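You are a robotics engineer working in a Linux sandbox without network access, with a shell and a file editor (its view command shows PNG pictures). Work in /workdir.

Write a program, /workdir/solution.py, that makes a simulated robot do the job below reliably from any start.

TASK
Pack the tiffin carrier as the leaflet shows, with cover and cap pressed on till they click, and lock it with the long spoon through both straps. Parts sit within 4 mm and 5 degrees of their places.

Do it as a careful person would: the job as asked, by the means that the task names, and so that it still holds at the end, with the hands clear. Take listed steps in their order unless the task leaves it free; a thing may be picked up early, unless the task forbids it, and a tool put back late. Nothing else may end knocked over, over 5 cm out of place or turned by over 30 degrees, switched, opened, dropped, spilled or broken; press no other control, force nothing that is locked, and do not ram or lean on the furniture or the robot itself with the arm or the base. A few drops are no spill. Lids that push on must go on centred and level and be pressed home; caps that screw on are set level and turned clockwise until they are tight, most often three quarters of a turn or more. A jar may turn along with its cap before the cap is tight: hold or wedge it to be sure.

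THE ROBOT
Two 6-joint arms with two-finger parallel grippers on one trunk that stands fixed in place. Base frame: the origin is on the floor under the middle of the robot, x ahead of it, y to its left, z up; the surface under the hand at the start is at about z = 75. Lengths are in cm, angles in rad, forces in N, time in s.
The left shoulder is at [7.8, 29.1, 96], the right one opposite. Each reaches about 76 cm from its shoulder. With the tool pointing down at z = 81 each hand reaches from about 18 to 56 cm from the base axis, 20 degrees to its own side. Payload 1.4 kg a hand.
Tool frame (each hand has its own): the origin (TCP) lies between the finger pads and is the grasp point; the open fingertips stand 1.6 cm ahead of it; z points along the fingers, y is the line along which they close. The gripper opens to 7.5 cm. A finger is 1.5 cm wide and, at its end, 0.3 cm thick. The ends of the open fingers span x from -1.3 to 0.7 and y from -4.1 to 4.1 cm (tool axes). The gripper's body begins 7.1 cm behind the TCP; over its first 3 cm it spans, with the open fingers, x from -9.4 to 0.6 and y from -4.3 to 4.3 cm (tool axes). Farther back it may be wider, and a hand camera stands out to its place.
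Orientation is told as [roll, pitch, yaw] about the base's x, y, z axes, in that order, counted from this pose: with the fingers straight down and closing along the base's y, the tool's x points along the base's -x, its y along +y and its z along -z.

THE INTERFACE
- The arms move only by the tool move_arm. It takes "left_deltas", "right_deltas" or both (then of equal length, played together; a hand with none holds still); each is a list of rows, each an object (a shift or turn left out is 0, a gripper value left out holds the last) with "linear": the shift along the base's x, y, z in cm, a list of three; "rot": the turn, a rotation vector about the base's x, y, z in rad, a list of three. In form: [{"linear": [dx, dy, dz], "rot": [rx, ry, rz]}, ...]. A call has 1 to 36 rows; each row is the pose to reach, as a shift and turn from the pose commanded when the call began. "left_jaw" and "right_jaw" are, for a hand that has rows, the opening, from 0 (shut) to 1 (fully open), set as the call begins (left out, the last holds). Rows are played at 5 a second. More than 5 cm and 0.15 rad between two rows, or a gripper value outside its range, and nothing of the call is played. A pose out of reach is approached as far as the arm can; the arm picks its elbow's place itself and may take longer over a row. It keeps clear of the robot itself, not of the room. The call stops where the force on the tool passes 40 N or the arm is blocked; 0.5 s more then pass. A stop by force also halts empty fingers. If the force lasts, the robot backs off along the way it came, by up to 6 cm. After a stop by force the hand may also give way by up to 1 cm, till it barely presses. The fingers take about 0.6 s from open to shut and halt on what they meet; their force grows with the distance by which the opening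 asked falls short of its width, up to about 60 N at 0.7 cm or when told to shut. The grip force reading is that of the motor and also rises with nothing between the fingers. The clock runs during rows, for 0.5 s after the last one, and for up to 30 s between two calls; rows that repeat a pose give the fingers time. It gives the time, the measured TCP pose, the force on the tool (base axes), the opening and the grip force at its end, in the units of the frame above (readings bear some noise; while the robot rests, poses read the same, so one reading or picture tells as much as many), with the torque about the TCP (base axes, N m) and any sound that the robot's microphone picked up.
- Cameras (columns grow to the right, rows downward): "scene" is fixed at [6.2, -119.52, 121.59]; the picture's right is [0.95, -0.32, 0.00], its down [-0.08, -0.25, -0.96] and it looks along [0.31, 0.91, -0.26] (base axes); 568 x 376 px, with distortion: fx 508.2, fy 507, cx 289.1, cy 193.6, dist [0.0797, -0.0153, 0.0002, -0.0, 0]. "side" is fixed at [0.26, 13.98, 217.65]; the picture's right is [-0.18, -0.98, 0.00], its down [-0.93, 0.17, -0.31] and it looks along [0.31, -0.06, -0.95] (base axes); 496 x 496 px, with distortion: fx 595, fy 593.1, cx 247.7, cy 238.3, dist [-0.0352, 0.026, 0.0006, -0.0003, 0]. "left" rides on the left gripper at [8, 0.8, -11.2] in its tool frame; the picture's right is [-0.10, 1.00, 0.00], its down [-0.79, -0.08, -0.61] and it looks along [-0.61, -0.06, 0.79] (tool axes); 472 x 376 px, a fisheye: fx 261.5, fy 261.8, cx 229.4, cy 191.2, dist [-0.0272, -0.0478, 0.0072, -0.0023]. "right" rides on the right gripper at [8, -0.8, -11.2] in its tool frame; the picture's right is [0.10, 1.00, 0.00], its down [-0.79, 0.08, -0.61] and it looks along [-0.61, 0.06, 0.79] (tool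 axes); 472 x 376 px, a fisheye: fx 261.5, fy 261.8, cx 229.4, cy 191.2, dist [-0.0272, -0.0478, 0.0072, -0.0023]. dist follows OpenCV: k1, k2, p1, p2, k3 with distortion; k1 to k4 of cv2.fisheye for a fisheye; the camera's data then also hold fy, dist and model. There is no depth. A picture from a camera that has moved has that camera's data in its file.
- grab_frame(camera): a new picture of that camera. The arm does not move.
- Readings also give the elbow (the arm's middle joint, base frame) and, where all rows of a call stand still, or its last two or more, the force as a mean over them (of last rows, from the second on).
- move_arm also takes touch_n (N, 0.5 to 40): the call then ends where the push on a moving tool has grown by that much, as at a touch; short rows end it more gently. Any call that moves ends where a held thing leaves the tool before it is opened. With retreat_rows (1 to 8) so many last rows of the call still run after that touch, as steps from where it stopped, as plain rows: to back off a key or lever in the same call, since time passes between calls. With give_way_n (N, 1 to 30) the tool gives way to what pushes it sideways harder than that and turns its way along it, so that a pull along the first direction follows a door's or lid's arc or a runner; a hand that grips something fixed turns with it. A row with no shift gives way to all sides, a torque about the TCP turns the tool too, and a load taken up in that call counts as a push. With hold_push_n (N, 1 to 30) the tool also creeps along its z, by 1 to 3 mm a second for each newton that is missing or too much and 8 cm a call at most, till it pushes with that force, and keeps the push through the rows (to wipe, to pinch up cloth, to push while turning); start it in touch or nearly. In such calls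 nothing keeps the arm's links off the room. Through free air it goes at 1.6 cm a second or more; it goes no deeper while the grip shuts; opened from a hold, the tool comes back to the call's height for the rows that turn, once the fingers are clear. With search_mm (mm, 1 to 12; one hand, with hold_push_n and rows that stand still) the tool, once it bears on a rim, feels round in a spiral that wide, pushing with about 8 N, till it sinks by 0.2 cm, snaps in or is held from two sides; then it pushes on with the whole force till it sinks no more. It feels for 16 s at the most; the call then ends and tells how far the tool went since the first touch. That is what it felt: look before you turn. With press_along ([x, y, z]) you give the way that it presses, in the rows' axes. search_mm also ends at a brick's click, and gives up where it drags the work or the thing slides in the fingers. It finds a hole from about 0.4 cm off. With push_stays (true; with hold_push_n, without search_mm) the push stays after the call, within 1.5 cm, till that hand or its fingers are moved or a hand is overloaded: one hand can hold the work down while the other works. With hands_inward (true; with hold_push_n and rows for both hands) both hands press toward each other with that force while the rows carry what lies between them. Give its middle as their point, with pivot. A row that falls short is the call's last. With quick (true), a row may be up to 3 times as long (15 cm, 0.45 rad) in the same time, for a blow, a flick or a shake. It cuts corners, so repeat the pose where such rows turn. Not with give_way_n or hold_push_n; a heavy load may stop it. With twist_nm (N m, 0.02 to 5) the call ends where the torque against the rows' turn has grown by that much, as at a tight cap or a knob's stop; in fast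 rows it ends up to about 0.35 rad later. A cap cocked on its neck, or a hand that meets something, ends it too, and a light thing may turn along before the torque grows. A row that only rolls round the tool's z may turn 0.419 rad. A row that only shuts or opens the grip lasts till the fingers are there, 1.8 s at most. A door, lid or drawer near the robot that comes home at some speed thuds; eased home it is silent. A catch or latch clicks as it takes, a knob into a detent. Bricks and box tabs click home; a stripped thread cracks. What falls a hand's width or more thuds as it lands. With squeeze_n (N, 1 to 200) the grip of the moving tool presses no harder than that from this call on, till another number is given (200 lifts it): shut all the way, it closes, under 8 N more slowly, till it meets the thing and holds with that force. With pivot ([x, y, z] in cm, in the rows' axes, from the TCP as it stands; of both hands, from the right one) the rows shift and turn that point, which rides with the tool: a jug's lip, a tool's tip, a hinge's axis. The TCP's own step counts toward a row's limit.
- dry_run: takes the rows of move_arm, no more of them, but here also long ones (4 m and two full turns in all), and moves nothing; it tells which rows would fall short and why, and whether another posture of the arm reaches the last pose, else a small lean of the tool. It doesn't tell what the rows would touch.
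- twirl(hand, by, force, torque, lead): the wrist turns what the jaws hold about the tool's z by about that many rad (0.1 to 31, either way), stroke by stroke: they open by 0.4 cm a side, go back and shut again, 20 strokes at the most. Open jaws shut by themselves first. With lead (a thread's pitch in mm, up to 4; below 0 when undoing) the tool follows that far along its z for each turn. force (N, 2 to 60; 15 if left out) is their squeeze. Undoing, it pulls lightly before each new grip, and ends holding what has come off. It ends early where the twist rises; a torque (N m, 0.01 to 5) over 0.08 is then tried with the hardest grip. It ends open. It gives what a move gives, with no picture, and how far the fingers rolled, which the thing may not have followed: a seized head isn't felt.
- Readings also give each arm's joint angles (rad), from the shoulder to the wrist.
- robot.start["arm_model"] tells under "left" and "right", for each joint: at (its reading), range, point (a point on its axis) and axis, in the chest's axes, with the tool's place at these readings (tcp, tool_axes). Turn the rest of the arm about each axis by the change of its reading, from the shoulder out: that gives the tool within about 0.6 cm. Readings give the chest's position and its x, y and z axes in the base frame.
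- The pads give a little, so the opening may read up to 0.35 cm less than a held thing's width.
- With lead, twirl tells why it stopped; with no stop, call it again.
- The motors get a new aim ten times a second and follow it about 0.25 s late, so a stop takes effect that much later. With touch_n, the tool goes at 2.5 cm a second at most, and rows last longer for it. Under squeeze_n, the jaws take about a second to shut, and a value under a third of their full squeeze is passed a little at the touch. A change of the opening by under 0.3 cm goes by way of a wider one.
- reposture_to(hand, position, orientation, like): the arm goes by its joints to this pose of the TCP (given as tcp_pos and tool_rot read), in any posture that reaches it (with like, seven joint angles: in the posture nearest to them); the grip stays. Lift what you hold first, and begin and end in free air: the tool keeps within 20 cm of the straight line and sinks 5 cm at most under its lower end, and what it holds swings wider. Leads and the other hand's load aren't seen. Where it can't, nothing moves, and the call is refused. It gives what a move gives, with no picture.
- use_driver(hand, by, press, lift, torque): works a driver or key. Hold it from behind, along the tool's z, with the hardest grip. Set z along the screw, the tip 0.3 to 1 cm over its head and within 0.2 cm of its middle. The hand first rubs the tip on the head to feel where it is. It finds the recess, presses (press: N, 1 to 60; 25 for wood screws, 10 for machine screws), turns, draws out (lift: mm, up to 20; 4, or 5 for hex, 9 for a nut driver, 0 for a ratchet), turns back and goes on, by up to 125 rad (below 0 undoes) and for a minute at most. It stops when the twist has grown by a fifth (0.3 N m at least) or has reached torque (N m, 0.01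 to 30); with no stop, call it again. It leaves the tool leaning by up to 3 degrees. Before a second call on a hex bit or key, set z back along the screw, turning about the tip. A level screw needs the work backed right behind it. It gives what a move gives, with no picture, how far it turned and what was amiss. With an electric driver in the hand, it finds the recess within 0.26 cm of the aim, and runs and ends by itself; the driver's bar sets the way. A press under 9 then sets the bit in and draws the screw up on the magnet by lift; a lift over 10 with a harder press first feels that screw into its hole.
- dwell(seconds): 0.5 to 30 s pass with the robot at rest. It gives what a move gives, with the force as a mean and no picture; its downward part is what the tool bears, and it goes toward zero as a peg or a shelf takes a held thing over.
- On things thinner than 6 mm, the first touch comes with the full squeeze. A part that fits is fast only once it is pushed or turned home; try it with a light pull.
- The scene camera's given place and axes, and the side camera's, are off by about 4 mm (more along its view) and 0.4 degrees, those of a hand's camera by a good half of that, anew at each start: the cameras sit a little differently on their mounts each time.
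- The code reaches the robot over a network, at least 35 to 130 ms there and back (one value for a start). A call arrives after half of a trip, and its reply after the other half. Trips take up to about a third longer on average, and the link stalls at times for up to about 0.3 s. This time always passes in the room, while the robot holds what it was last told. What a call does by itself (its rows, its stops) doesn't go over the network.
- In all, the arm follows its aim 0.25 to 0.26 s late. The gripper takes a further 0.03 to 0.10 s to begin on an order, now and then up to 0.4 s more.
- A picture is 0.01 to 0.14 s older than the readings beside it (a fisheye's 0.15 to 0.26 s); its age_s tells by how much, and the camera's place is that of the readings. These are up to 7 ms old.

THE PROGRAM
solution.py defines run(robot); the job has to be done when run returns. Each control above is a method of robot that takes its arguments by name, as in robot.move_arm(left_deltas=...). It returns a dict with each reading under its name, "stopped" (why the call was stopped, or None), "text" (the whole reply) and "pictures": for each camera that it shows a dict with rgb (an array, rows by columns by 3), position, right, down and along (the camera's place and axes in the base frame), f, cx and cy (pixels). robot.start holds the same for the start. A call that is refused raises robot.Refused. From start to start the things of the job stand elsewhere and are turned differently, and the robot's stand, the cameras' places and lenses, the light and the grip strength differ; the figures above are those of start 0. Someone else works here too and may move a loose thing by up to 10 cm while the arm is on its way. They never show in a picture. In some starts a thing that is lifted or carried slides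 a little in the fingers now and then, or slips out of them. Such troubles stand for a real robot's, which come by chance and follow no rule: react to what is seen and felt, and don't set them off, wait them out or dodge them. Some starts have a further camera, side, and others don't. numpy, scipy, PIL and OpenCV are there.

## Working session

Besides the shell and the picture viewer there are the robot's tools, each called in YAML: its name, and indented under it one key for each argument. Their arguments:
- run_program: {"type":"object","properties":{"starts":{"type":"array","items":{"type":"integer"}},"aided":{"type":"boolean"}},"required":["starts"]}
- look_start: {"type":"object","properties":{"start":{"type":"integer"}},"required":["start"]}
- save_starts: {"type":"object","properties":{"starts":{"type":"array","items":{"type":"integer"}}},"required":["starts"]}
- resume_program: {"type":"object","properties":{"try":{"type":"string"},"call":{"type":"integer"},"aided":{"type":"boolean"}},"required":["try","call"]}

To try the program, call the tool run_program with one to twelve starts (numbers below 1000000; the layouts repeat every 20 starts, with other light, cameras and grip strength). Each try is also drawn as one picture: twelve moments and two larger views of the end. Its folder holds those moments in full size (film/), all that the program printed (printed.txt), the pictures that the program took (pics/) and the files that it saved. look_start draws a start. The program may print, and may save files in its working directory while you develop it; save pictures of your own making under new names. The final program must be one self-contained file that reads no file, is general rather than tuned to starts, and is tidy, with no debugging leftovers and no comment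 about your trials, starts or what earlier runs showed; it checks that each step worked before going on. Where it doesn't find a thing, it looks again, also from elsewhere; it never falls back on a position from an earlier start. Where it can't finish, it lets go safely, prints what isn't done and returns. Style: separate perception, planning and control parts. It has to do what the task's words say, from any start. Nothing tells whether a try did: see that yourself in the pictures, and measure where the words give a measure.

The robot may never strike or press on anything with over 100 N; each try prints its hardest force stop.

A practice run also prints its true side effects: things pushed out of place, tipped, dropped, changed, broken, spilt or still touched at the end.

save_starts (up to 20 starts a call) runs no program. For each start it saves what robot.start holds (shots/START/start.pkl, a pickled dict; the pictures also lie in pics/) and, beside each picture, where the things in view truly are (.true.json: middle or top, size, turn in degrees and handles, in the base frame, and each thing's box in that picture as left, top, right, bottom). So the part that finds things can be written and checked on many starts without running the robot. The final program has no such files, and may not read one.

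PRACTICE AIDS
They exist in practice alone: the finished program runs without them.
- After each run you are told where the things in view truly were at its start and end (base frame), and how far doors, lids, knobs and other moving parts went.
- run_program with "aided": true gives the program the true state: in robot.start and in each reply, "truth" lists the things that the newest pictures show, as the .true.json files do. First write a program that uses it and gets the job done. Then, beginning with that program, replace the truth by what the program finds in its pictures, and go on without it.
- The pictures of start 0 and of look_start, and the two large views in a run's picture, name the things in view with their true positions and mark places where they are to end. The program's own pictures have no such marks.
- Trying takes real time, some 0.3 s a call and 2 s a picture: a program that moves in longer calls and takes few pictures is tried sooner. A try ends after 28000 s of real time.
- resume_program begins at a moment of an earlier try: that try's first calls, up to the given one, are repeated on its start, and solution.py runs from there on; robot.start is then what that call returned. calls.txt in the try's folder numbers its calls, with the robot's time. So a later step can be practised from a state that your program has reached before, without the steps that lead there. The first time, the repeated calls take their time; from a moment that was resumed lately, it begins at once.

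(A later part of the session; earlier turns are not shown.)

View /workdir/runs/002_start1/pics/000_scene.png

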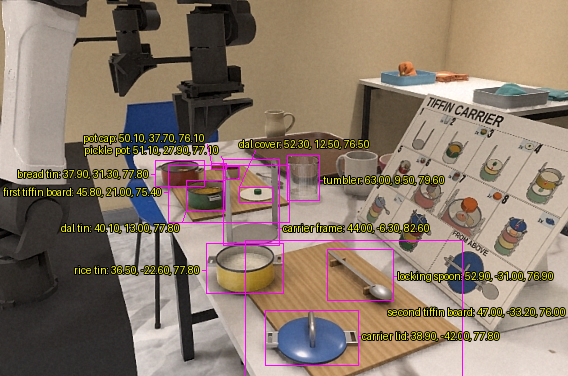

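View /workdir/runs/002_start1/pics/000_side.png

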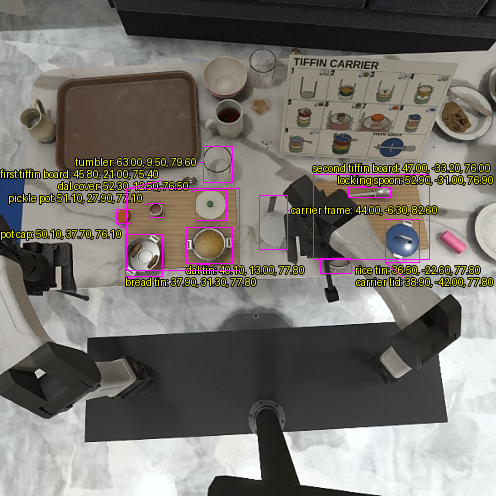

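```bash
cd /workdir; mkdir -p tmp; cat > tmp/tab.py <<'E'
import pickle,json,glob
import numpy as np, cv2
T={}
for i in range(20):
    d={}
    for f in glob.glob(f'shots/{i}/pics/*.true.json'):
        for t in json.load(open(f))['things']: d[t['name']]=t
    T[i]=d
names=sorted({n for d in T.values() for n in d})
for n in names:
    print(n)
    for i in range(20):
        t=T[i].get(n)
        if t: print('  ',i,t['centre'],t['size'],t['yaw'],t['foot_top_z'],t.get('handles',''))
for cam in ['scene','side','left','right']:
    ims=[]
    for i in range(20):
        s=pickle.load(open(f'shots/{i}/start.pkl','rb'))
        im=s['pictures'][cam]['rgb'][:,:,::-1].copy()
        if cam=='scene': print(i,s['left_tcp_pos'],s['right_tcp_pos'],{c:(p['rgb'].shape[:2],p['f'],p['position'].tolist()) for c,p in s['pictures'].items() if c!='right'})
        im=cv2.resize(im,(480,int(480*im.shape[0]/im.shape[1])))
        c=np.zeros((480 if cam=='side' else 400,480,3),np.uint8); h=min(c.shape[0],im.shape[0]); c[:h]=im[:h]
        cv2.putText(c,str(i),(5,25),0,0.8,(0,255,255),2)
        ims.append(c)
    for k in range(2):
        a=ims[k*12:(k+1)*12]
        while len(a)%4: a.append(np.zeros_like(a[0]))
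        cv2.imwrite(f'tmp/m_{cam}{k}.jpg',np.vstack([np.hstack(a[j:j+4]) for j in range(0,len(a),4)]))
E
python3 tmp/tab.py
```

```text
bread tin
   0 [32.5, 36.7, 77.8] [12.4, 9.6, 4.0] 92.0 [75.8, 79.8] 
   1 [37.9, 31.3, 77.8] [12.4, 9.6, 4.0] 144.0 [75.8, 79.8] 
   2 [40.2, 48.0, 77.8] [12.4, 9.6, 4.0] -68.0 [75.8, 79.8] 
   3 [30.1, 39.0, 77.8] [12.4, 9.6, 4.0] -90.0 [75.8, 79.8] 
   4 [40.4, 43.5, 77.0] [12.4, 9.6, 4.0] -162.0 [75.0, 79.0] 
   5 [35.7, 35.9, 77.8] [12.4, 9.6, 4.0] -46.0 [75.8, 79.8] 
   6 [41.3, 43.6, 77.6] [12.4, 9.6, 4.0] 159.0 [74.8, 80.5] 
   7 [32.5, 27.9, 77.7] [12.4, 9.6, 4.0] -114.0 [74.6, 80.8] 
   8 [40.4, 26.6, 77.8] [12.4, 9.6, 4.0] 94.0 [75.8, 79.8] 
   9 [47.6, 22.3, 77.8] [12.4, 9.6, 4.0] -95.0 [75.8, 79.8] 
   10 [42.6, 23.2, 77.8] [12.4, 9.6, 4.0] 48.0 [75.8, 79.8] 
   11 [26.0, 42.7, 77.8] [12.4, 9.6, 4.0] -140.0 [75.8, 79.8] 
   12 [36.1, 36.2, 77.8] [12.4, 9.6, 4.0] 17.0 [75.8, 79.8] 
   13 [31.9, 36.8, 77.8] [12.4, 9.6, 4.0] -61.0 [75.8, 79.8] 
   14 [30.8, 32.0, 77.6] [12.4, 9.6, 4.0] 140.0 [74.6, 80.6] 
   15 [35.6, 24.3, 77.8] [12.4, 9.6, 4.0] 45.0 [75.8, 79.8] 
   16 [43.2, 28.4, 77.8] [12.4, 9.6, 4.0] -89.0 [75.8, 79.8] 
   17 [39.1, 45.7, 77.8] [12.4, 9.6, 4.0] 26.0 [75.8, 79.8] 
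   18 [33.0, 30.4, 77.8] [12.4, 9.6, 4.0] 74.0 [75.8, 79.8] 
   19 [26.9, 44.3, 77.8] [12.4, 9.6, 4.0] -163.0 [75.8, 79.8] 
carrier frame
   0 [47.6, 3.5, 82.6] [11.6, 10.0, 15.2] -116.0 [75.0, 90.2] 
   1 [44.0, -6.3, 82.6] [11.6, 10.0, 15.2] 14.0 [75.0, 90.2] 
   2 [54.4, 4.0, 82.6] [11.6, 10.0, 15.2] -32.0 [75.0, 90.2] 
   3 [42.2, 3.1, 82.6] [11.6, 10.0, 15.2] -89.0 [75.0, 90.2] 
   4 [41.9, -6.7, 82.6] [11.6, 10.0, 15.2] 35.0 [75.0, 90.2] 
   5 [57.1, 0.2, 82.6] [11.6, 10.0, 15.2] -109.0 [75.0, 90.2] 
   6 [46.0, -4.2, 82.6] [11.6, 10.0, 15.2] -75.0 [75.0, 90.2] 
   7 [50.4, -14.5, 82.6] [11.6, 10.0, 15.2] -131.0 [75.0, 90.2] 
   8 [55.4, -16.1, 82.6] [11.6, 10.0, 15.2] -112.0 [75.0, 90.2] 
   9 [52.3, -13.0, 82.6] [11.6, 10.0, 15.2] 12.0 [75.0, 90.2] 
   10 [45.2, -17.0, 82.6] [11.6, 10.0, 15.2] -145.0 [75.0, 90.2] 
   11 [49.1, 0.7, 82.6] [11.6, 10.0, 15.2] -84.0 [75.0, 90.2] 
   12 [58.2, 1.1, 82.6] [11.6, 10.0, 15.2] -79.0 [75.0, 90.2] 
   13 [35.1, -4.1, 82.6] [11.6, 10.0, 15.2] 142.0 [75.0, 90.2] 
   14 [50.6, -15.9, 82.6] [11.6, 10.0, 15.2] -41.0 [75.0, 90.2] 
   15 [53.5, -9.7, 82.6] [11.6, 10.0, 15.2] -42.0 [75.0, 90.2] 
   16 [43.2, -6.9, 82.6] [11.6, 10.0, 15.2] 71.0 [75.0, 90.2] 
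   17 [51.5, 2.7, 82.6] [11.6, 10.0, 15.2] -89.0 [75.0, 90.2] 
   18 [49.9, -12.4, 82.6] [11.6, 10.0, 15.2] -92.0 [75.0, 90.2] 
   19 [47.9, 7.2, 82.6] [11.6, 10.0, 15.2] -12.0 [75.0, 90.2] 
carrier lid
   0 [33.6, -33.9, 77.8] [12.4, 9.6, 3.9] 73.0 [75.8, 79.7] 
   1 [38.9, -42.0, 77.8] [12.4, 9.6, 3.9] -24.0 [75.8, 79.7] 
   2 [46.1, -33.8, 77.8] [12.4, 9.6, 3.9] 94.0 [75.8, 79.7] 
   3 [31.3, -33.6, 77.8] [12.4, 9.6, 3.9] 30.0 [75.8, 79.7] 
   4 [35.0, -43.5, 77.8] [12.4, 9.6, 3.9] 88.0 [75.8, 79.7] 
   5 [42.2, -38.0, 77.8] [12.4, 9.6, 3.9] 33.0 [75.8, 79.7] 
   6 [28.7, -38.1, 77.8] [12.4, 9.6, 3.9] -140.0 [75.8, 79.7] 
   7 [34.9, -51.5, 77.8] [12.4, 9.6, 3.9] 104.0 [75.8, 79.7] 
   8 [40.6, -46.9, 77.8] [12.4, 9.6, 3.9] -61.0 [75.8, 79.7] 
   9 [51.8, -52.9, 77.8] [12.4, 9.6, 3.9] 167.0 [75.8, 79.7] 
   10 [41.3, -51.9, 77.8] [12.4, 9.6, 3.9] -54.0 [75.8, 79.7] 
   11 [32.8, -31.3, 77.8] [12.4, 9.6, 3.9] -92.0 [75.8, 79.7] 
   12 [41.6, -35.7, 77.8] [12.4, 9.6, 3.9] 28.0 [75.8, 79.7] 
   13 [34.3, -42.2, 77.8] [12.4, 9.6, 3.9] -89.0 [75.8, 79.7] 
   14 [33.7, -51.0, 77.8] [12.4, 9.6, 3.9] 38.0 [75.8, 79.7] 
   15 [38.2, -49.9, 77.8] [12.4, 9.6, 3.9] 173.0 [75.8, 79.7] 
   16 [46.5, -44.9, 77.8] [12.4, 9.6, 3.9] -166.0 [75.8, 79.7] 
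   17 [40.9, -29.8, 77.8] [12.4, 9.6, 3.9] 151.0 [75.8, 79.7] 
   18 [36.2, -46.8, 77.8] [12.4, 9.6, 3.9] -95.0 [75.8, 79.7] 
   19 [34.4, -33.8, 77.8] [12.4, 9.6, 3.9] -174.0 [75.8, 79.7] 
curry plate
   2 [39.6, -61.7, 76.4] [18.5, 18.5, 2.8] -50.0 [75.0, 77.8] 
   16 [44.6, -71.7, 76.4] [18.5, 18.5, 2.8] -50.0 [75.0, 77.8] 
dal cover
   0 [33.1, 2.6, 75.7] [8.9, 8.9, 1.4] 23.0 [75.0, 76.4] 
   1 [52.3, 12.5, 76.5] [8.9, 8.9, 1.4] -90.0 [75.8, 77.2] 
   2 [40.1, 5.4, 75.7] [8.9, 8.9, 1.4] -82.0 [75.0, 76.4] 
   3 [40.9, 33.3, 76.5] [8.9, 8.9, 1.4] 178.0 [75.8, 77.2] 
   4 [47.3, 12.5, 76.5] [8.9, 8.9, 1.4] -90.0 [75.8, 77.2] 
   5 [50.8, 17.2, 76.5] [8.9, 8.9, 1.4] -92.0 [75.8, 77.2] 
   6 [31.9, 0.5, 75.7] [8.9, 8.9, 1.4] -74.0 [75.0, 76.4] 
   7 [33.3, -15.9, 75.7] [8.9, 8.9, 1.4] 59.0 [75.0, 76.4] 
   8 [51.9, 4.9, 76.5] [8.9, 8.9, 1.4] -88.0 [75.8, 77.2] 
   9 [57.3, 2.5, 76.5] [8.9, 8.9, 1.4] -90.0 [75.8, 77.2] 
   10 [57.1, 3.2, 76.5] [8.9, 8.9, 1.4] -90.0 [75.8, 77.2] 
   11 [41.7, 16.3, 76.5] [8.9, 8.9, 1.4] 171.0 [75.8, 77.2] 
   12 [41.1, 17.9, 76.5] [8.9, 8.9, 1.4] 106.0 [75.8, 77.2] 
   13 [47.3, 12.5, 76.5] [8.9, 8.9, 1.4] -90.0 [75.8, 77.2] 
   14 [46.3, 6.0, 76.5] [8.9, 8.9, 1.4] -90.0 [75.8, 77.2] 
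   15 [50.9, 7.8, 76.5] [8.9, 8.9, 1.4] -89.0 [75.8, 77.2] 
   16 [55.6, 12.1, 76.5] [8.9, 8.9, 1.4] -89.0 [75.8, 77.2] 
   17 [51.5, 16.7, 76.5] [8.9, 8.9, 1.4] -23.0 [75.8, 77.2] 
   18 [32.6, -12.5, 75.7] [8.9, 8.9, 1.4] 148.0 [75.0, 76.4] 
   19 [42.3, 22.5, 76.5] [8.9, 8.9, 1.4] -90.0 [75.8, 77.2] 
dal tin
   0 [33.0, 21.8, 77.8] [12.4, 9.6, 4.0] -93.0 [75.8, 79.8] 
   1 [40.1, 13.0, 77.8] [12.4, 9.6, 4.0] -90.0 [75.8, 79.8] 
   2 [41.9, 23.3, 77.8] [12.4, 9.6, 4.0] 11.0 [75.8, 79.8] 
   3 [40.1, 19.0, 77.8] [12.4, 9.6, 4.0] 94.0 [75.8, 79.8] 
   4 [32.7, 25.0, 77.8] [12.4, 9.6, 4.0] -122.0 [75.8, 79.8] 
   5 [38.6, 18.1, 77.8] [12.4, 9.6, 4.0] -92.0 [75.8, 79.8] 
   6 [37.6, 14.5, 77.8] [12.4, 9.6, 4.0] -2.0 [75.8, 79.8] 
   7 [32.9, 2.5, 77.8] [12.4, 9.6, 4.0] -153.0 [75.8, 79.8] 
   8 [39.7, 5.0, 77.8] [12.4, 9.6, 4.0] -88.0 [75.8, 79.8] 
   9 [45.1, 3.0, 77.8] [12.4, 9.6, 4.0] -90.0 [75.8, 79.8] 
   10 [43.4, 0.1, 77.8] [12.4, 9.6, 4.0] -75.0 [75.8, 79.8] 
   11 [25.9, 7.6, 77.0] [12.4, 9.6, 4.0] -51.0 [75.0, 79.0] 
   12 [42.2, -0.9, 77.0] [12.4, 9.6, 4.0] 55.0 [75.0, 79.0] 
   13 [32.6, 14.3, 77.8] [12.4, 9.6, 4.0] 176.0 [75.8, 79.8] 
   14 [30.4, 8.0, 77.8] [12.4, 9.6, 4.0] 17.0 [75.8, 79.8] 
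   15 [36.1, 7.1, 77.8] [12.4, 9.6, 4.0] 31.0 [75.8, 79.8] 
   16 [39.1, 10.4, 77.8] [12.4, 9.6, 4.0] 44.0 [75.8, 79.8] 
   17 [36.5, 24.3, 77.8] [12.4, 9.6, 4.0] 151.0 [75.8, 79.8] 
   18 [33.6, 12.6, 77.8] [12.4, 9.6, 4.0] 30.0 [75.8, 79.8] 
   19 [27.6, 26.3, 77.8] [12.4, 9.6, 4.0] 114.0 [75.8, 79.8] 
first tiffin board
   0 [39.2, 29.5, 75.4] [32.0, 23.0, 0.8] -93.0 [75.0, 75.8] 
   1 [45.8, 21.0, 75.4] [32.0, 23.0, 0.8] -90.0 [75.0, 75.8] 
   2 [44.6, 32.5, 75.4] [32.0, 23.0, 0.8] -89.0 [75.0, 75.8] 
   3 [35.8, 31.0, 75.4] [32.0, 23.0, 0.8] -90.0 [75.0, 75.8] 
   4 [40.8, 21.0, 75.4] [32.0, 23.0, 0.8] -90.0 [75.0, 75.8] 
   5 [44.5, 25.9, 75.4] [32.0, 23.0, 0.8] -92.0 [75.0, 75.8] 
   6 [35.8, 26.0, 75.4] [32.0, 23.0, 0.8] -90.0 [75.0, 75.8] 
   7 [40.8, 11.0, 75.4] [32.0, 23.0, 0.8] -90.0 [75.0, 75.8] 
   8 [45.2, 13.2, 75.4] [32.0, 23.0, 0.8] -88.0 [75.0, 75.8] 
   10 [50.6, 11.7, 75.4] [32.0, 23.0, 0.8] -90.0 [75.0, 75.8] 
   11 [34.9, 30.4, 75.4] [32.0, 23.0, 0.8] -89.0 [75.0, 75.8] 
   12 [44.7, 26.4, 75.4] [32.0, 23.0, 0.8] -94.0 [75.0, 75.8] 
   13 [40.8, 21.0, 75.4] [32.0, 23.0, 0.8] -90.0 [75.0, 75.8] 
   14 [39.8, 14.5, 75.4] [32.0, 23.0, 0.8] -90.0 [75.0, 75.8] 
   15 [44.3, 16.1, 75.4] [32.0, 23.0, 0.8] -89.0 [75.0, 75.8] 
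   16 [49.0, 20.5, 75.4] [32.0, 23.0, 0.8] -89.0 [75.0, 75.8] 
   17 [45.8, 31.0, 75.4] [32.0, 23.0, 0.8] -90.0 [75.0, 75.8] 
   18 [40.5, 17.6, 75.4] [32.0, 23.0, 0.8] -91.0 [75.0, 75.8] 
   19 [35.8, 31.0, 75.4] [32.0, 23.0, 0.8] -90.0 [75.0, 75.8] 
holder cap
   2 [35.4, -48.4, 76.4] [2.9, 2.9, 1.1] -49.0 [75.0, 77.9] 
   9 [40.4, -68.4, 76.4] [2.9, 2.9, 1.1] -49.0 [75.0, 77.9] 
   14 [30.4, -68.4, 76.4] [2.9, 2.9, 1.1] -49.0 [75.0, 77.9] 
   16 [40.4, -58.4, 76.4] [2.9, 2.9, 1.1] -49.0 [75.0, 77.9] 
   17 [35.4, -48.4, 76.4] [2.9, 2.9, 1.1] -49.0 [75.0, 77.9] 
   18 [30.4, -63.4, 76.4] [2.9, 2.9, 1.1] -49.0 [75.0, 77.9] 
jug lid
   2 [58.2, -70.2, 97.0] [18.2, 14.9, 2.9] 28.0 [95.5, 98.4] 
leaflet
   11 [67.1, -21.6, 88.3] [42.0, 19.3, 26.5] -91.0 [75.0, 101.5] 
   14 [73.5, -41.8, 88.3] [42.0, 19.3, 26.5] -92.0 [75.0, 101.5] 
   18 [71.6, -34.6, 88.3] [42.0, 19.3, 26.5] -93.0 [75.0, 101.5] 
   19 [63.2, -22.0, 88.3] [42.0, 19.3, 26.5] -91.0 [75.0, 101.5] 
locking spoon
   0 [48.0, -21.5, 76.9] [17.9, 3.0, 0.7] -90.0 [76.6, 77.3] 
   1 [52.9, -31.0, 76.9] [17.9, 3.0, 0.7] -87.0 [76.6, 77.3] 
   2 [54.9, -21.3, 76.9] [17.9, 3.0, 0.7] -85.0 [76.6, 77.3] 
   3 [46.2, -21.3, 76.9] [17.9, 3.0, 0.7] -84.0 [76.6, 77.3] 
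   4 [49.2, -32.8, 76.9] [17.9, 3.0, 0.7] -95.0 [76.6, 77.3] 
   5 [55.5, -24.8, 76.9] [17.9, 3.0, 0.7] -81.0 [76.6, 77.3] 
   6 [45.0, -27.9, 76.9] [17.9, 3.0, 0.7] -94.0 [76.6, 77.3] 
   7 [49.7, -41.2, 76.9] [17.9, 3.0, 0.7] -93.0 [76.6, 77.3] 
   8 [53.0, -41.5, 76.9] [17.9, 3.0, 0.7] -90.0 [76.6, 77.3] 
   9 [62.4, -39.5, 76.9] [17.9, 3.0, 0.7] -90.0 [76.6, 77.3] 
   10 [58.0, -43.0, 76.9] [17.9, 3.0, 0.7] -92.0 [76.6, 77.3] 
   11 [44.9, -21.8, 76.9] [17.9, 3.0, 0.7] -92.0 [76.6, 77.3] 
   12 [57.9, -25.4, 76.9] [17.9, 3.0, 0.7] -89.0 [76.6, 77.3] 
   13 [50.1, -31.9, 76.9] [17.9, 3.0, 0.7] -89.0 [76.6, 77.3] 
   14 [50.0, -41.2, 76.9] [17.9, 3.0, 0.7] -91.0 [76.6, 77.3] 
   15 [54.6, -35.4, 76.9] [17.9, 3.0, 0.7] -89.0 [76.6, 77.3] 
   16 [58.0, -31.5, 76.9] [17.9, 3.0, 0.7] -90.0 [76.6, 77.3] 
   17 [56.5, -21.2, 76.9] [17.9, 3.0, 0.7] -92.0 [76.6, 77.3] 
   18 [48.7, -37.9, 76.9] [17.9, 3.0, 0.7] -95.0 [76.6, 77.3] 
   19 [45.7, -21.2, 76.9] [17.9, 3.0, 0.7] -91.0 [76.6, 77.3] 
mug
   3 [66.5, 17.5, 79.7] [11.6, 7.8, 9.5] 110.0 [75.0, 84.5] [[64.7, 22.5, 80.5]]
   6 [66.5, 12.5, 79.7] [11.6, 7.8, 9.5] 110.0 [75.0, 84.5] [[64.7, 17.5, 80.5]]
   11 [66.5, 17.5, 79.7] [11.6, 7.8, 9.5] 110.0 [75.0, 84.5] [[64.7, 22.5, 80.5]]
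pickle pot
   0 [45.6, 44.7, 77.1] [3.6, 3.6, 2.6] 26.0 [75.8, 78.4] 
   1 [51.1, 27.9, 77.1] [3.6, 3.6, 2.6] -116.0 [75.8, 78.4] 
   2 [57.5, 52.3, 76.3] [3.6, 3.6, 2.6] 177.0 [75.0, 77.6] 
   3 [24.7, 28.9, 77.1] [3.6, 3.6, 2.6] -159.0 [75.8, 78.4] 
   4 [53.0, 36.4, 76.9] [3.6, 3.6, 2.6] -14.0 [74.8, 79.0] 
   5 [49.2, 43.0, 76.8] [3.6, 3.6, 2.6] -172.0 [74.9, 78.6] 
   6 [24.7, 44.9, 76.3] [3.6, 3.6, 2.6] 1.0 [75.0, 77.6] 
   7 [51.0, 34.4, 76.3] [3.6, 3.6, 2.6] -119.0 [75.0, 77.6] 
   8 [49.4, 13.5, 77.1] [3.6, 3.6, 2.6] 119.0 [75.8, 78.4] 
   9 [57.6, 31.2, 76.3] [3.6, 3.6, 2.6] -1.0 [75.0, 77.6] 
   10 [62.7, 29.7, 76.3] [3.6, 3.6, 2.6] 117.0 [75.0, 77.6] 
   11 [31.3, 24.2, 77.1] [3.6, 3.6, 2.6] 152.0 [75.8, 78.4] 
   12 [49.1, 37.8, 77.1] [3.6, 3.6, 2.6] -76.0 [75.8, 78.4] 
   13 [43.9, 37.9, 76.8] [3.6, 3.6, 2.6] 155.0 [74.7, 78.9] 
   14 [42.4, 27.9, 77.1] [3.6, 3.6, 2.6] 137.0 [75.8, 78.4] 
   15 [52.9, 31.6, 77.1] [3.6, 3.6, 2.6] -61.0 [75.8, 78.4] 
   16 [44.5, 40.5, 76.3] [3.6, 3.6, 2.6] 160.0 [75.0, 77.6] 
   17 [50.5, 30.0, 77.1] [3.6, 3.6, 2.6] -144.0 [75.8, 78.4] 
   18 [42.5, -2.7, 76.3] [3.6, 3.6, 2.6] -168.0 [75.0, 77.6] 
   19 [30.3, 11.8, 76.3] [3.6, 3.6, 2.6] -106.0 [75.0, 77.6] 
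pot cap
   0 [42.5, 33.5, 76.3] [4.2, 4.2, 1.0] -20.0 [75.8, 76.8] 
   1 [50.1, 37.7, 76.1] [4.2, 4.2, 1.0] -169.0 [74.9, 77.3] 
   2 [45.8, 35.1, 76.3] [4.2, 4.2, 1.0] 117.0 [75.8, 76.8] 
   3 [29.3, 3.8, 75.5] [4.2, 4.2, 1.0] 52.0 [75.0, 76.0] 
   4 [37.6, 7.7, 76.3] [4.2, 4.2, 1.0] 153.0 [75.8, 76.8] 
   5 [58.3, 45.8, 75.5] [4.2, 4.2, 1.0] -107.0 [75.0, 76.0] 
   6 [23.5, 30.1, 76.1] [4.2, 4.2, 1.0] 170.0 [74.9, 77.2] 
   7 [45.7, 13.8, 76.3] [4.2, 4.2, 1.0] 59.0 [75.8, 76.8] 
   8 [42.3, 16.2, 76.3] [4.2, 4.2, 1.0] -123.0 [75.8, 76.8] 
   9 [37.7, 13.6, 75.9] [4.2, 4.2, 1.0] -116.0 [74.8, 77.1] 
   10 [54.9, 19.7, 76.3] [4.2, 4.2, 1.0] 175.0 [75.8, 76.8] 
   11 [44.5, 48.4, 75.9] [4.2, 4.2, 1.0] -156.0 [74.9, 77.0] 
   12 [58.0, 38.8, 76.0] [4.2, 4.2, 1.0] 13.0 [74.8, 77.2] 
   13 [46.8, 23.5, 76.3] [4.2, 4.2, 1.0] -90.0 [75.8, 76.8] 
   14 [35.8, -9.8, 75.5] [4.2, 4.2, 1.0] -61.0 [75.0, 76.0] 
   15 [48.6, 19.0, 76.3] [4.2, 4.2, 1.0] -62.0 [75.8, 76.8] 
   16 [55.3, 41.1, 75.5] [4.2, 4.2, 1.0] 174.0 [75.0, 76.0] 
   17 [35.4, 4.1, 75.5] [4.2, 4.2, 1.0] 83.0 [75.0, 76.0] 
   18 [47.6, 26.6, 76.3] [4.2, 4.2, 1.0] 58.0 [75.8, 76.8] 
   19 [42.3, 46.7, 76.3] [4.2, 4.2, 1.0] 93.0 [75.8, 76.8] 
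rice tin
   0 [32.0, -16.4, 77.8] [12.4, 9.6, 4.0] -171.0 [75.8, 79.8] 
   1 [36.5, -22.6, 77.8] [12.4, 9.6, 4.0] 155.0 [75.8, 79.8] 
   2 [39.6, -10.8, 77.8] [12.4, 9.6, 4.0] -91.0 [75.8, 79.8] 
   3 [31.3, -12.8, 77.8] [12.4, 9.6, 4.0] -74.0 [75.8, 79.8] 
   4 [34.3, -23.8, 77.8] [12.4, 9.6, 4.0] -121.0 [75.8, 79.8] 
   5 [39.7, -0.6, 77.0] [12.4, 9.6, 4.0] 18.0 [75.0, 79.0] 
   6 [29.7, -18.4, 77.8] [12.4, 9.6, 4.0] -71.0 [75.8, 79.8] 
   7 [40.6, -28.7, 77.8] [12.4, 9.6, 4.0] -179.0 [75.8, 79.8] 
   8 [37.3, -24.1, 77.5] [12.4, 9.6, 4.0] -14.0 [74.9, 80.1] 
   9 [48.1, -28.0, 77.8] [12.4, 9.6, 4.0] 21.0 [75.8, 79.8] 
   10 [43.0, -34.9, 77.8] [12.4, 9.6, 4.0] -136.0 [75.8, 79.8] 
   11 [27.9, -14.5, 77.8] [12.4, 9.6, 4.0] -84.0 [75.8, 79.8] 
   12 [43.6, -18.1, 77.8] [12.4, 9.6, 4.0] -146.0 [75.8, 79.8] 
   13 [33.5, -22.1, 77.8] [12.4, 9.6, 4.0] -111.0 [75.8, 79.8] 
   14 [33.6, -22.9, 77.4] [12.4, 9.6, 4.0] -42.0 [74.7, 80.1] 
   15 [34.5, -12.9, 77.0] [12.4, 9.6, 4.0] 134.0 [75.0, 79.0] 
   16 [43.3, -28.5, 77.8] [12.4, 9.6, 4.0] -179.0 [75.8, 79.8] 
   17 [43.7, -13.1, 77.8] [12.4, 9.6, 4.0] 75.0 [75.8, 79.8] 
   18 [37.6, -27.1, 77.8] [12.4, 9.6, 4.0] -95.0 [75.8, 79.8] 
   19 [28.1, -12.9, 77.8] [12.4, 9.6, 4.0] 65.0 [74.6, 80.9] 
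second tiffin board
   0 [42.0, -23.5, 76.0] [32.0, 23.0, 2.0] -90.0 [75.0, 77.0] 
   1 [47.0, -33.2, 76.0] [32.0, 23.0, 2.0] -87.0 [75.0, 77.0] 
   2 [49.1, -23.9, 76.0] [32.0, 23.0, 2.0] -85.0 [75.0, 77.0] 
   3 [40.5, -24.0, 76.0] [32.0, 23.0, 2.0] -84.0 [75.0, 77.0] 
   4 [43.0, -34.2, 76.0] [32.0, 23.0, 2.0] -95.0 [75.0, 77.0] 
   5 [49.8, -27.7, 76.0] [32.0, 23.0, 2.0] -81.0 [75.0, 77.0] 
   6 [38.9, -29.6, 76.0] [32.0, 23.0, 2.0] -94.0 [75.0, 77.0] 
   7 [43.6, -43.0, 76.0] [32.0, 23.0, 2.0] -93.0 [75.0, 77.0] 
   8 [47.0, -43.5, 76.0] [32.0, 23.0, 2.0] -90.0 [75.0, 77.0] 
   9 [56.4, -41.5, 76.0] [32.0, 23.0, 2.0] -90.0 [75.0, 77.0] 
   10 [51.9, -44.9, 76.0] [32.0, 23.0, 2.0] -92.0 [75.0, 77.0] 
   11 [38.8, -23.6, 76.0] [32.0, 23.0, 2.0] -92.0 [75.0, 77.0] 
   12 [51.9, -27.5, 76.0] [32.0, 23.0, 2.0] -89.0 [75.0, 77.0] 
   13 [44.2, -34.1, 76.0] [32.0, 23.0, 2.0] -89.0 [75.0, 77.0] 
   14 [43.9, -43.1, 76.0] [32.0, 23.0, 2.0] -91.0 [75.0, 77.0] 
   15 [48.6, -37.5, 76.0] [32.0, 23.0, 2.0] -89.0 [75.0, 77.0] 
   16 [52.0, -33.5, 76.0] [32.0, 23.0, 2.0] -90.0 [75.0, 77.0] 
   17 [50.5, -22.9, 76.0] [32.0, 23.0, 2.0] -92.0 [75.0, 77.0] 
   18 [42.5, -39.4, 76.0] [32.0, 23.0, 2.0] -95.0 [75.0, 77.0] 
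   19 [39.7, -23.1, 76.0] [32.0, 23.0, 2.0] -91.0 [75.0, 77.0] 
teaspoon
   0 [54.5, 33.0, 75.7] [14.0, 2.9, 1.4] -84.0 [75.0, 76.4] [[54.3, 34.9, 75.7]]
   3 [49.5, 33.0, 75.7] [14.0, 2.9, 1.4] -84.0 [75.0, 76.4] [[49.3, 34.9, 75.7]]
   4 [54.5, 23.0, 75.7] [14.0, 2.9, 1.4] -84.0 [75.0, 76.4] [[54.3, 24.9, 75.7]]
   5 [59.5, 28.0, 75.7] [14.0, 2.9, 1.4] -84.0 [75.0, 76.4] [[59.3, 29.9, 75.7]]
   6 [49.5, 28.0, 75.7] [14.0, 2.9, 1.4] -84.0 [75.0, 76.4] [[49.3, 29.9, 75.7]]
   7 [54.5, 13.0, 75.7] [14.0, 2.9, 1.4] -84.0 [75.0, 76.4] [[54.3, 14.9, 75.7]]
   11 [49.5, 33.0, 75.7] [14.0, 2.9, 1.4] -84.0 [75.0, 76.4] [[49.3, 34.9, 75.7]]
   12 [59.5, 28.0, 75.7] [14.0, 2.9, 1.4] -84.0 [75.0, 76.4] [[59.3, 29.9, 75.7]]
   13 [54.5, 23.0, 75.7] [14.0, 2.9, 1.4] -84.0 [75.0, 76.4] [[54.3, 24.9, 75.7]]
   14 [54.5, 13.0, 75.7] [14.0, 2.9, 1.4] -84.0 [75.0, 76.4] [[54.3, 14.9, 75.7]]
   15 [59.5, 18.0, 75.7] [14.0, 2.9, 1.4] -84.0 [75.0, 76.4] [[59.3, 19.9, 75.7]]
   16 [64.5, 23.0, 75.7] [14.0, 2.9, 1.4] -84.0 [75.0, 76.4] [[64.3, 24.9, 75.7]]
   17 [59.5, 33.0, 75.7] [14.0, 2.9, 1.4] -84.0 [75.0, 76.4] [[59.3, 34.9, 75.7]]
   18 [54.5, 18.0, 75.7] [14.0, 2.9, 1.4] -84.0 [75.0, 76.4] [[54.3, 19.9, 75.7]]
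   19 [49.5, 33.0, 75.7] [14.0, 2.9, 1.4] -84.0 [75.0, 76.4] [[49.3, 34.9, 75.7]]
toothpick holder
   2 [37.8, -46.1, 76.4] [2.9, 2.9, 6.2] -46.0 [75.0, 77.9] 
   3 [27.8, -46.1, 76.4] [2.9, 2.9, 6.2] -46.0 [75.0, 77.9] 
   9 [42.8, -66.1, 76.4] [2.9, 2.9, 6.2] -46.0 [75.0, 77.9] 
   11 [27.9, -46.1, 76.4] [2.9, 2.9, 6.2] -46.0 [75.0, 77.9] 
   14 [32.8, -66.1, 76.4] [2.9, 2.9, 6.2] -46.0 [75.0, 77.9] 
   16 [42.8, -56.1, 76.4] [2.9, 2.9, 6.2] -46.0 [75.0, 77.9] 
   17 [37.8, -46.1, 76.4] [2.9, 2.9, 6.2] -46.0 [75.0, 77.9] 
   18 [32.8, -61.1, 76.4] [2.9, 2.9, 6.2] -46.0 [75.0, 77.9] 
tumbler
   0 [58.0, 19.5, 79.6] [8.0, 7.8, 9.2] -90.0 [75.0, 84.2] 
   1 [63.0, 9.5, 79.6] [8.0, 7.8, 9.2] -90.0 [75.0, 84.2] 
   3 [53.0, 19.5, 79.6] [8.0, 7.8, 9.2] -90.0 [75.0, 84.2] 
   4 [58.0, 9.5, 79.6] [8.0, 7.8, 9.2] -90.0 [75.0, 84.2] 
   5 [63.0, 14.5, 79.6] [8.0, 7.8, 9.2] -90.0 [75.0, 84.2] 
   6 [53.0, 14.5, 79.6] [8.0, 7.8, 9.2] -90.0 [75.0, 84.2] 
   7 [58.0, -0.5, 79.6] [8.0, 7.8, 9.2] -90.0 [75.0, 84.2] 
   11 [53.0, 19.5, 79.6] [8.0, 7.8, 9.2] -90.0 [75.0, 84.2] 
   12 [63.0, 14.5, 79.6] [8.0, 7.8, 9.2] -90.0 [75.0, 84.2] 
   13 [58.0, 9.5, 79.6] [8.0, 7.8, 9.2] -90.0 [75.0, 84.2] 
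   15 [63.0, 4.5, 79.6] [8.0, 7.8, 9.2] -90.0 [75.0, 84.2] 
   16 [68.0, 9.5, 79.6] [8.0, 7.8, 9.2] -90.0 [75.0, 84.2] 
   17 [63.0, 19.5, 79.6] [8.0, 7.8, 9.2] -90.0 [75.0, 84.2] 
   18 [58.0, 4.5, 79.6] [8.0, 7.8, 9.2] -90.0 [75.0, 84.2] 
   19 [53.0, 19.5, 79.6] [8.0, 7.8, 9.2] -90.0 [75.0, 84.2] 
water jug
   2 [56.0, -71.4, 85.9] [22.9, 15.0, 21.8] 28.0 [75.0, 96.8] [[46.4, -76.5, 89.0]]
0 [29.32, 15.86, 102.13] [27.0, -4.98, 100.55] {'scene': ((376, 568), 508.2, [6.2, -119.52, 121.59]), 'left': ((376, 472), 261.5, [21.4, 16.6, 113.43]), 'side': ((496, 496), 595.0, [0.26, 13.98, 217.65])}
1 [26.74, 46.11, 98.29] [31.06, -11.95, 98.47] {'scene': ((376, 568), 484.1, [13.1, -90.94, 118.75]), 'left': ((376, 472), 261.5, [18.7, 46.75, 109.51]), 'side': ((496, 496), 403.2, [17.57, 3.77, 187.96])}
2 [22.77, 49.9, 98.38] [28.93, -42.07, 98.24] {'scene': ((376, 568), 461.1, [-4.8, 84.11, 131.67]), 'left': ((376, 472), 261.5, [14.77, 50.45, 109.65]), 'side': ((496, 496), 492.0, [6.61, 13.95, 221.63])}
3 [29.41, 16.04, 98.34] [25.88, -9.01, 101.83] {'scene': ((376, 568), 508.2, [1.66, -121.55, 122.9]), 'left': ((376, 472), 261.5, [21.42, 16.91, 109.53]), 'side': ((496, 496), 580.3, [66.9, 15.2, 216.96])}
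4 [28.02, 43.9, 98.25] [28.94, -16.65, 98.38] {'scene': ((376, 568), 508.2, [2.72, -92.95, 110.47]), 'left': ((376, 472), 261.5, [20.09, 44.55, 109.5]), 'side': ((496, 496), 530.7, [49.26, -23.65, 226.22])}
5 [29.21, 16.12, 98.41] [26.06, -7.99, 98.45] {'scene': ((376, 568), 508.2, [0.18, -85.09, 113.39]), 'left': ((376, 472), 261.5, [21.32, 16.97, 109.68]), 'side': ((496, 496), 566.4, [3.64, -1.0, 221.17])}
6 [30.04, 14.51, 102.13] [26.55, -6.82, 98.41] {'scene': ((376, 568), 399.0, [96.96, -59.83, 133.9]), 'left': ((376, 472), 261.5, [22.07, 15.35, 113.32]), 'side': ((496, 496), 366.1, [12.69, -28.95, 187.74])}
7 [26.9, 4.75, 98.51] [28.97, -16.65, 98.45] {'scene': ((376, 568), 458.8, [9.78, -97.88, 127.15]), 'left': ((376, 472), 261.5, [18.87, 5.53, 109.72]), 'side': ((496, 496), 426.1, [18.48, -38.81, 185.17])}
8 [29.63, 41.15, 98.14] [30.62, -24.92, 98.33] {'scene': ((376, 568), 508.2, [-3.53, 83.66, 110.46]), 'left': ((376, 472), 261.5, [21.68, 41.68, 109.43]), 'side': ((496, 496), 381.6, [4.03, -11.83, 189.78])}
9 [28.75, 42.85, 98.1] [23.46, -49.51, 103.11] {'scene': ((376, 568), 445.3, [-13.76, -79.27, 126.96]), 'left': ((376, 472), 261.5, [20.76, 43.47, 109.35]), 'side': ((496, 496), 386.5, [18.75, -28.25, 187.27])}
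10 [26.3, 8.0, 100.5] [31.29, -23.98, 102.22] {'scene': ((376, 568), 508.2, [11.15, 101.48, 147.5]), 'left': ((376, 472), 261.5, [18.34, 8.73, 111.71]), 'side': ((496, 496), 377.3, [79.18, -11.11, 183.55])}
11 [28.54, 16.78, 98.39] [26.43, -7.54, 98.45] {'scene': ((376, 568), 505.9, [-3.48, 96.4, 112.22]), 'left': ((376, 472), 261.5, [20.76, 17.51, 109.79]), 'side': ((496, 496), 633.7, [65.96, -1.29, 221.44])}
12 [28.45, 17.47, 102.96] [26.52, -7.99, 102.85] {'scene': ((376, 568), 488.2, [5.69, -82.08, 121.44]), 'left': ((376, 472), 261.5, [20.54, 18.39, 114.18]), 'side': ((496, 496), 395.6, [69.3, 4.13, 184.44])}
13 [30.62, 13.58, 98.48] [29.28, -15.86, 98.41] {'scene': ((376, 568), 490.2, [30.53, -94.43, 128.4]), 'left': ((376, 472), 261.5, [22.59, 14.38, 109.65]), 'side': ((496, 496), 471.1, [69.61, -20.84, 184.8])}
14 [30.04, 39.62, 98.37] [32.15, -32.82, 98.42] {'scene': ((376, 568), 508.2, [-1.69, -100.86, 112.79]), 'left': ((376, 472), 261.5, [22.25, 40.27, 109.7]), 'side': ((496, 496), 439.3, [-0.76, 5.94, 186.52])}
15 [31.64, 10.12, 98.58] [30.49, -13.58, 100.45] {'scene': ((376, 568), 508.2, [5.59, -131.19, 129.37]), 'left': ((376, 472), 261.5, [23.73, 11.06, 109.82]), 'side': ((496, 496), 408.4, [42.23, -1.43, 188.56])}
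16 [30.08, 14.23, 98.49] [26.49, -45.79, 101.1] {'scene': ((376, 568), 508.2, [6.68, 82.31, 118.84]), 'left': ((376, 472), 261.5, [22.17, 15.1, 109.73]), 'side': ((496, 496), 399.5, [19.24, 16.29, 185.47])}
17 [31.07, 11.81, 98.45] [30.94, -13.67, 98.8] {'scene': ((376, 568), 449.4, [12.4, 96.17, 122.7]), 'left': ((376, 472), 261.5, [23.12, 12.82, 109.66]), 'side': ((496, 496), 436.3, [65.56, 2.52, 189.25])}
18 [26.48, 6.21, 98.39] [35.06, -26.42, 98.37] {'scene': ((376, 568), 479.8, [2.98, 78.41, 110.75]), 'left': ((376, 472), 261.5, [18.6, 7.17, 109.65]), 'side': ((496, 496), 623.0, [-2.79, -19.03, 216.52])}
19 [27.59, 19.01, 101.95] [26.85, -5.42, 98.41] {'scene': ((376, 568), 495.8, [18.59, -87.23, 115.07]), 'left': ((376, 472), 261.5, [19.56, 19.82, 113.13]), 'side': ((496, 496), 583.2, [42.35, -19.28, 222.05])}
```

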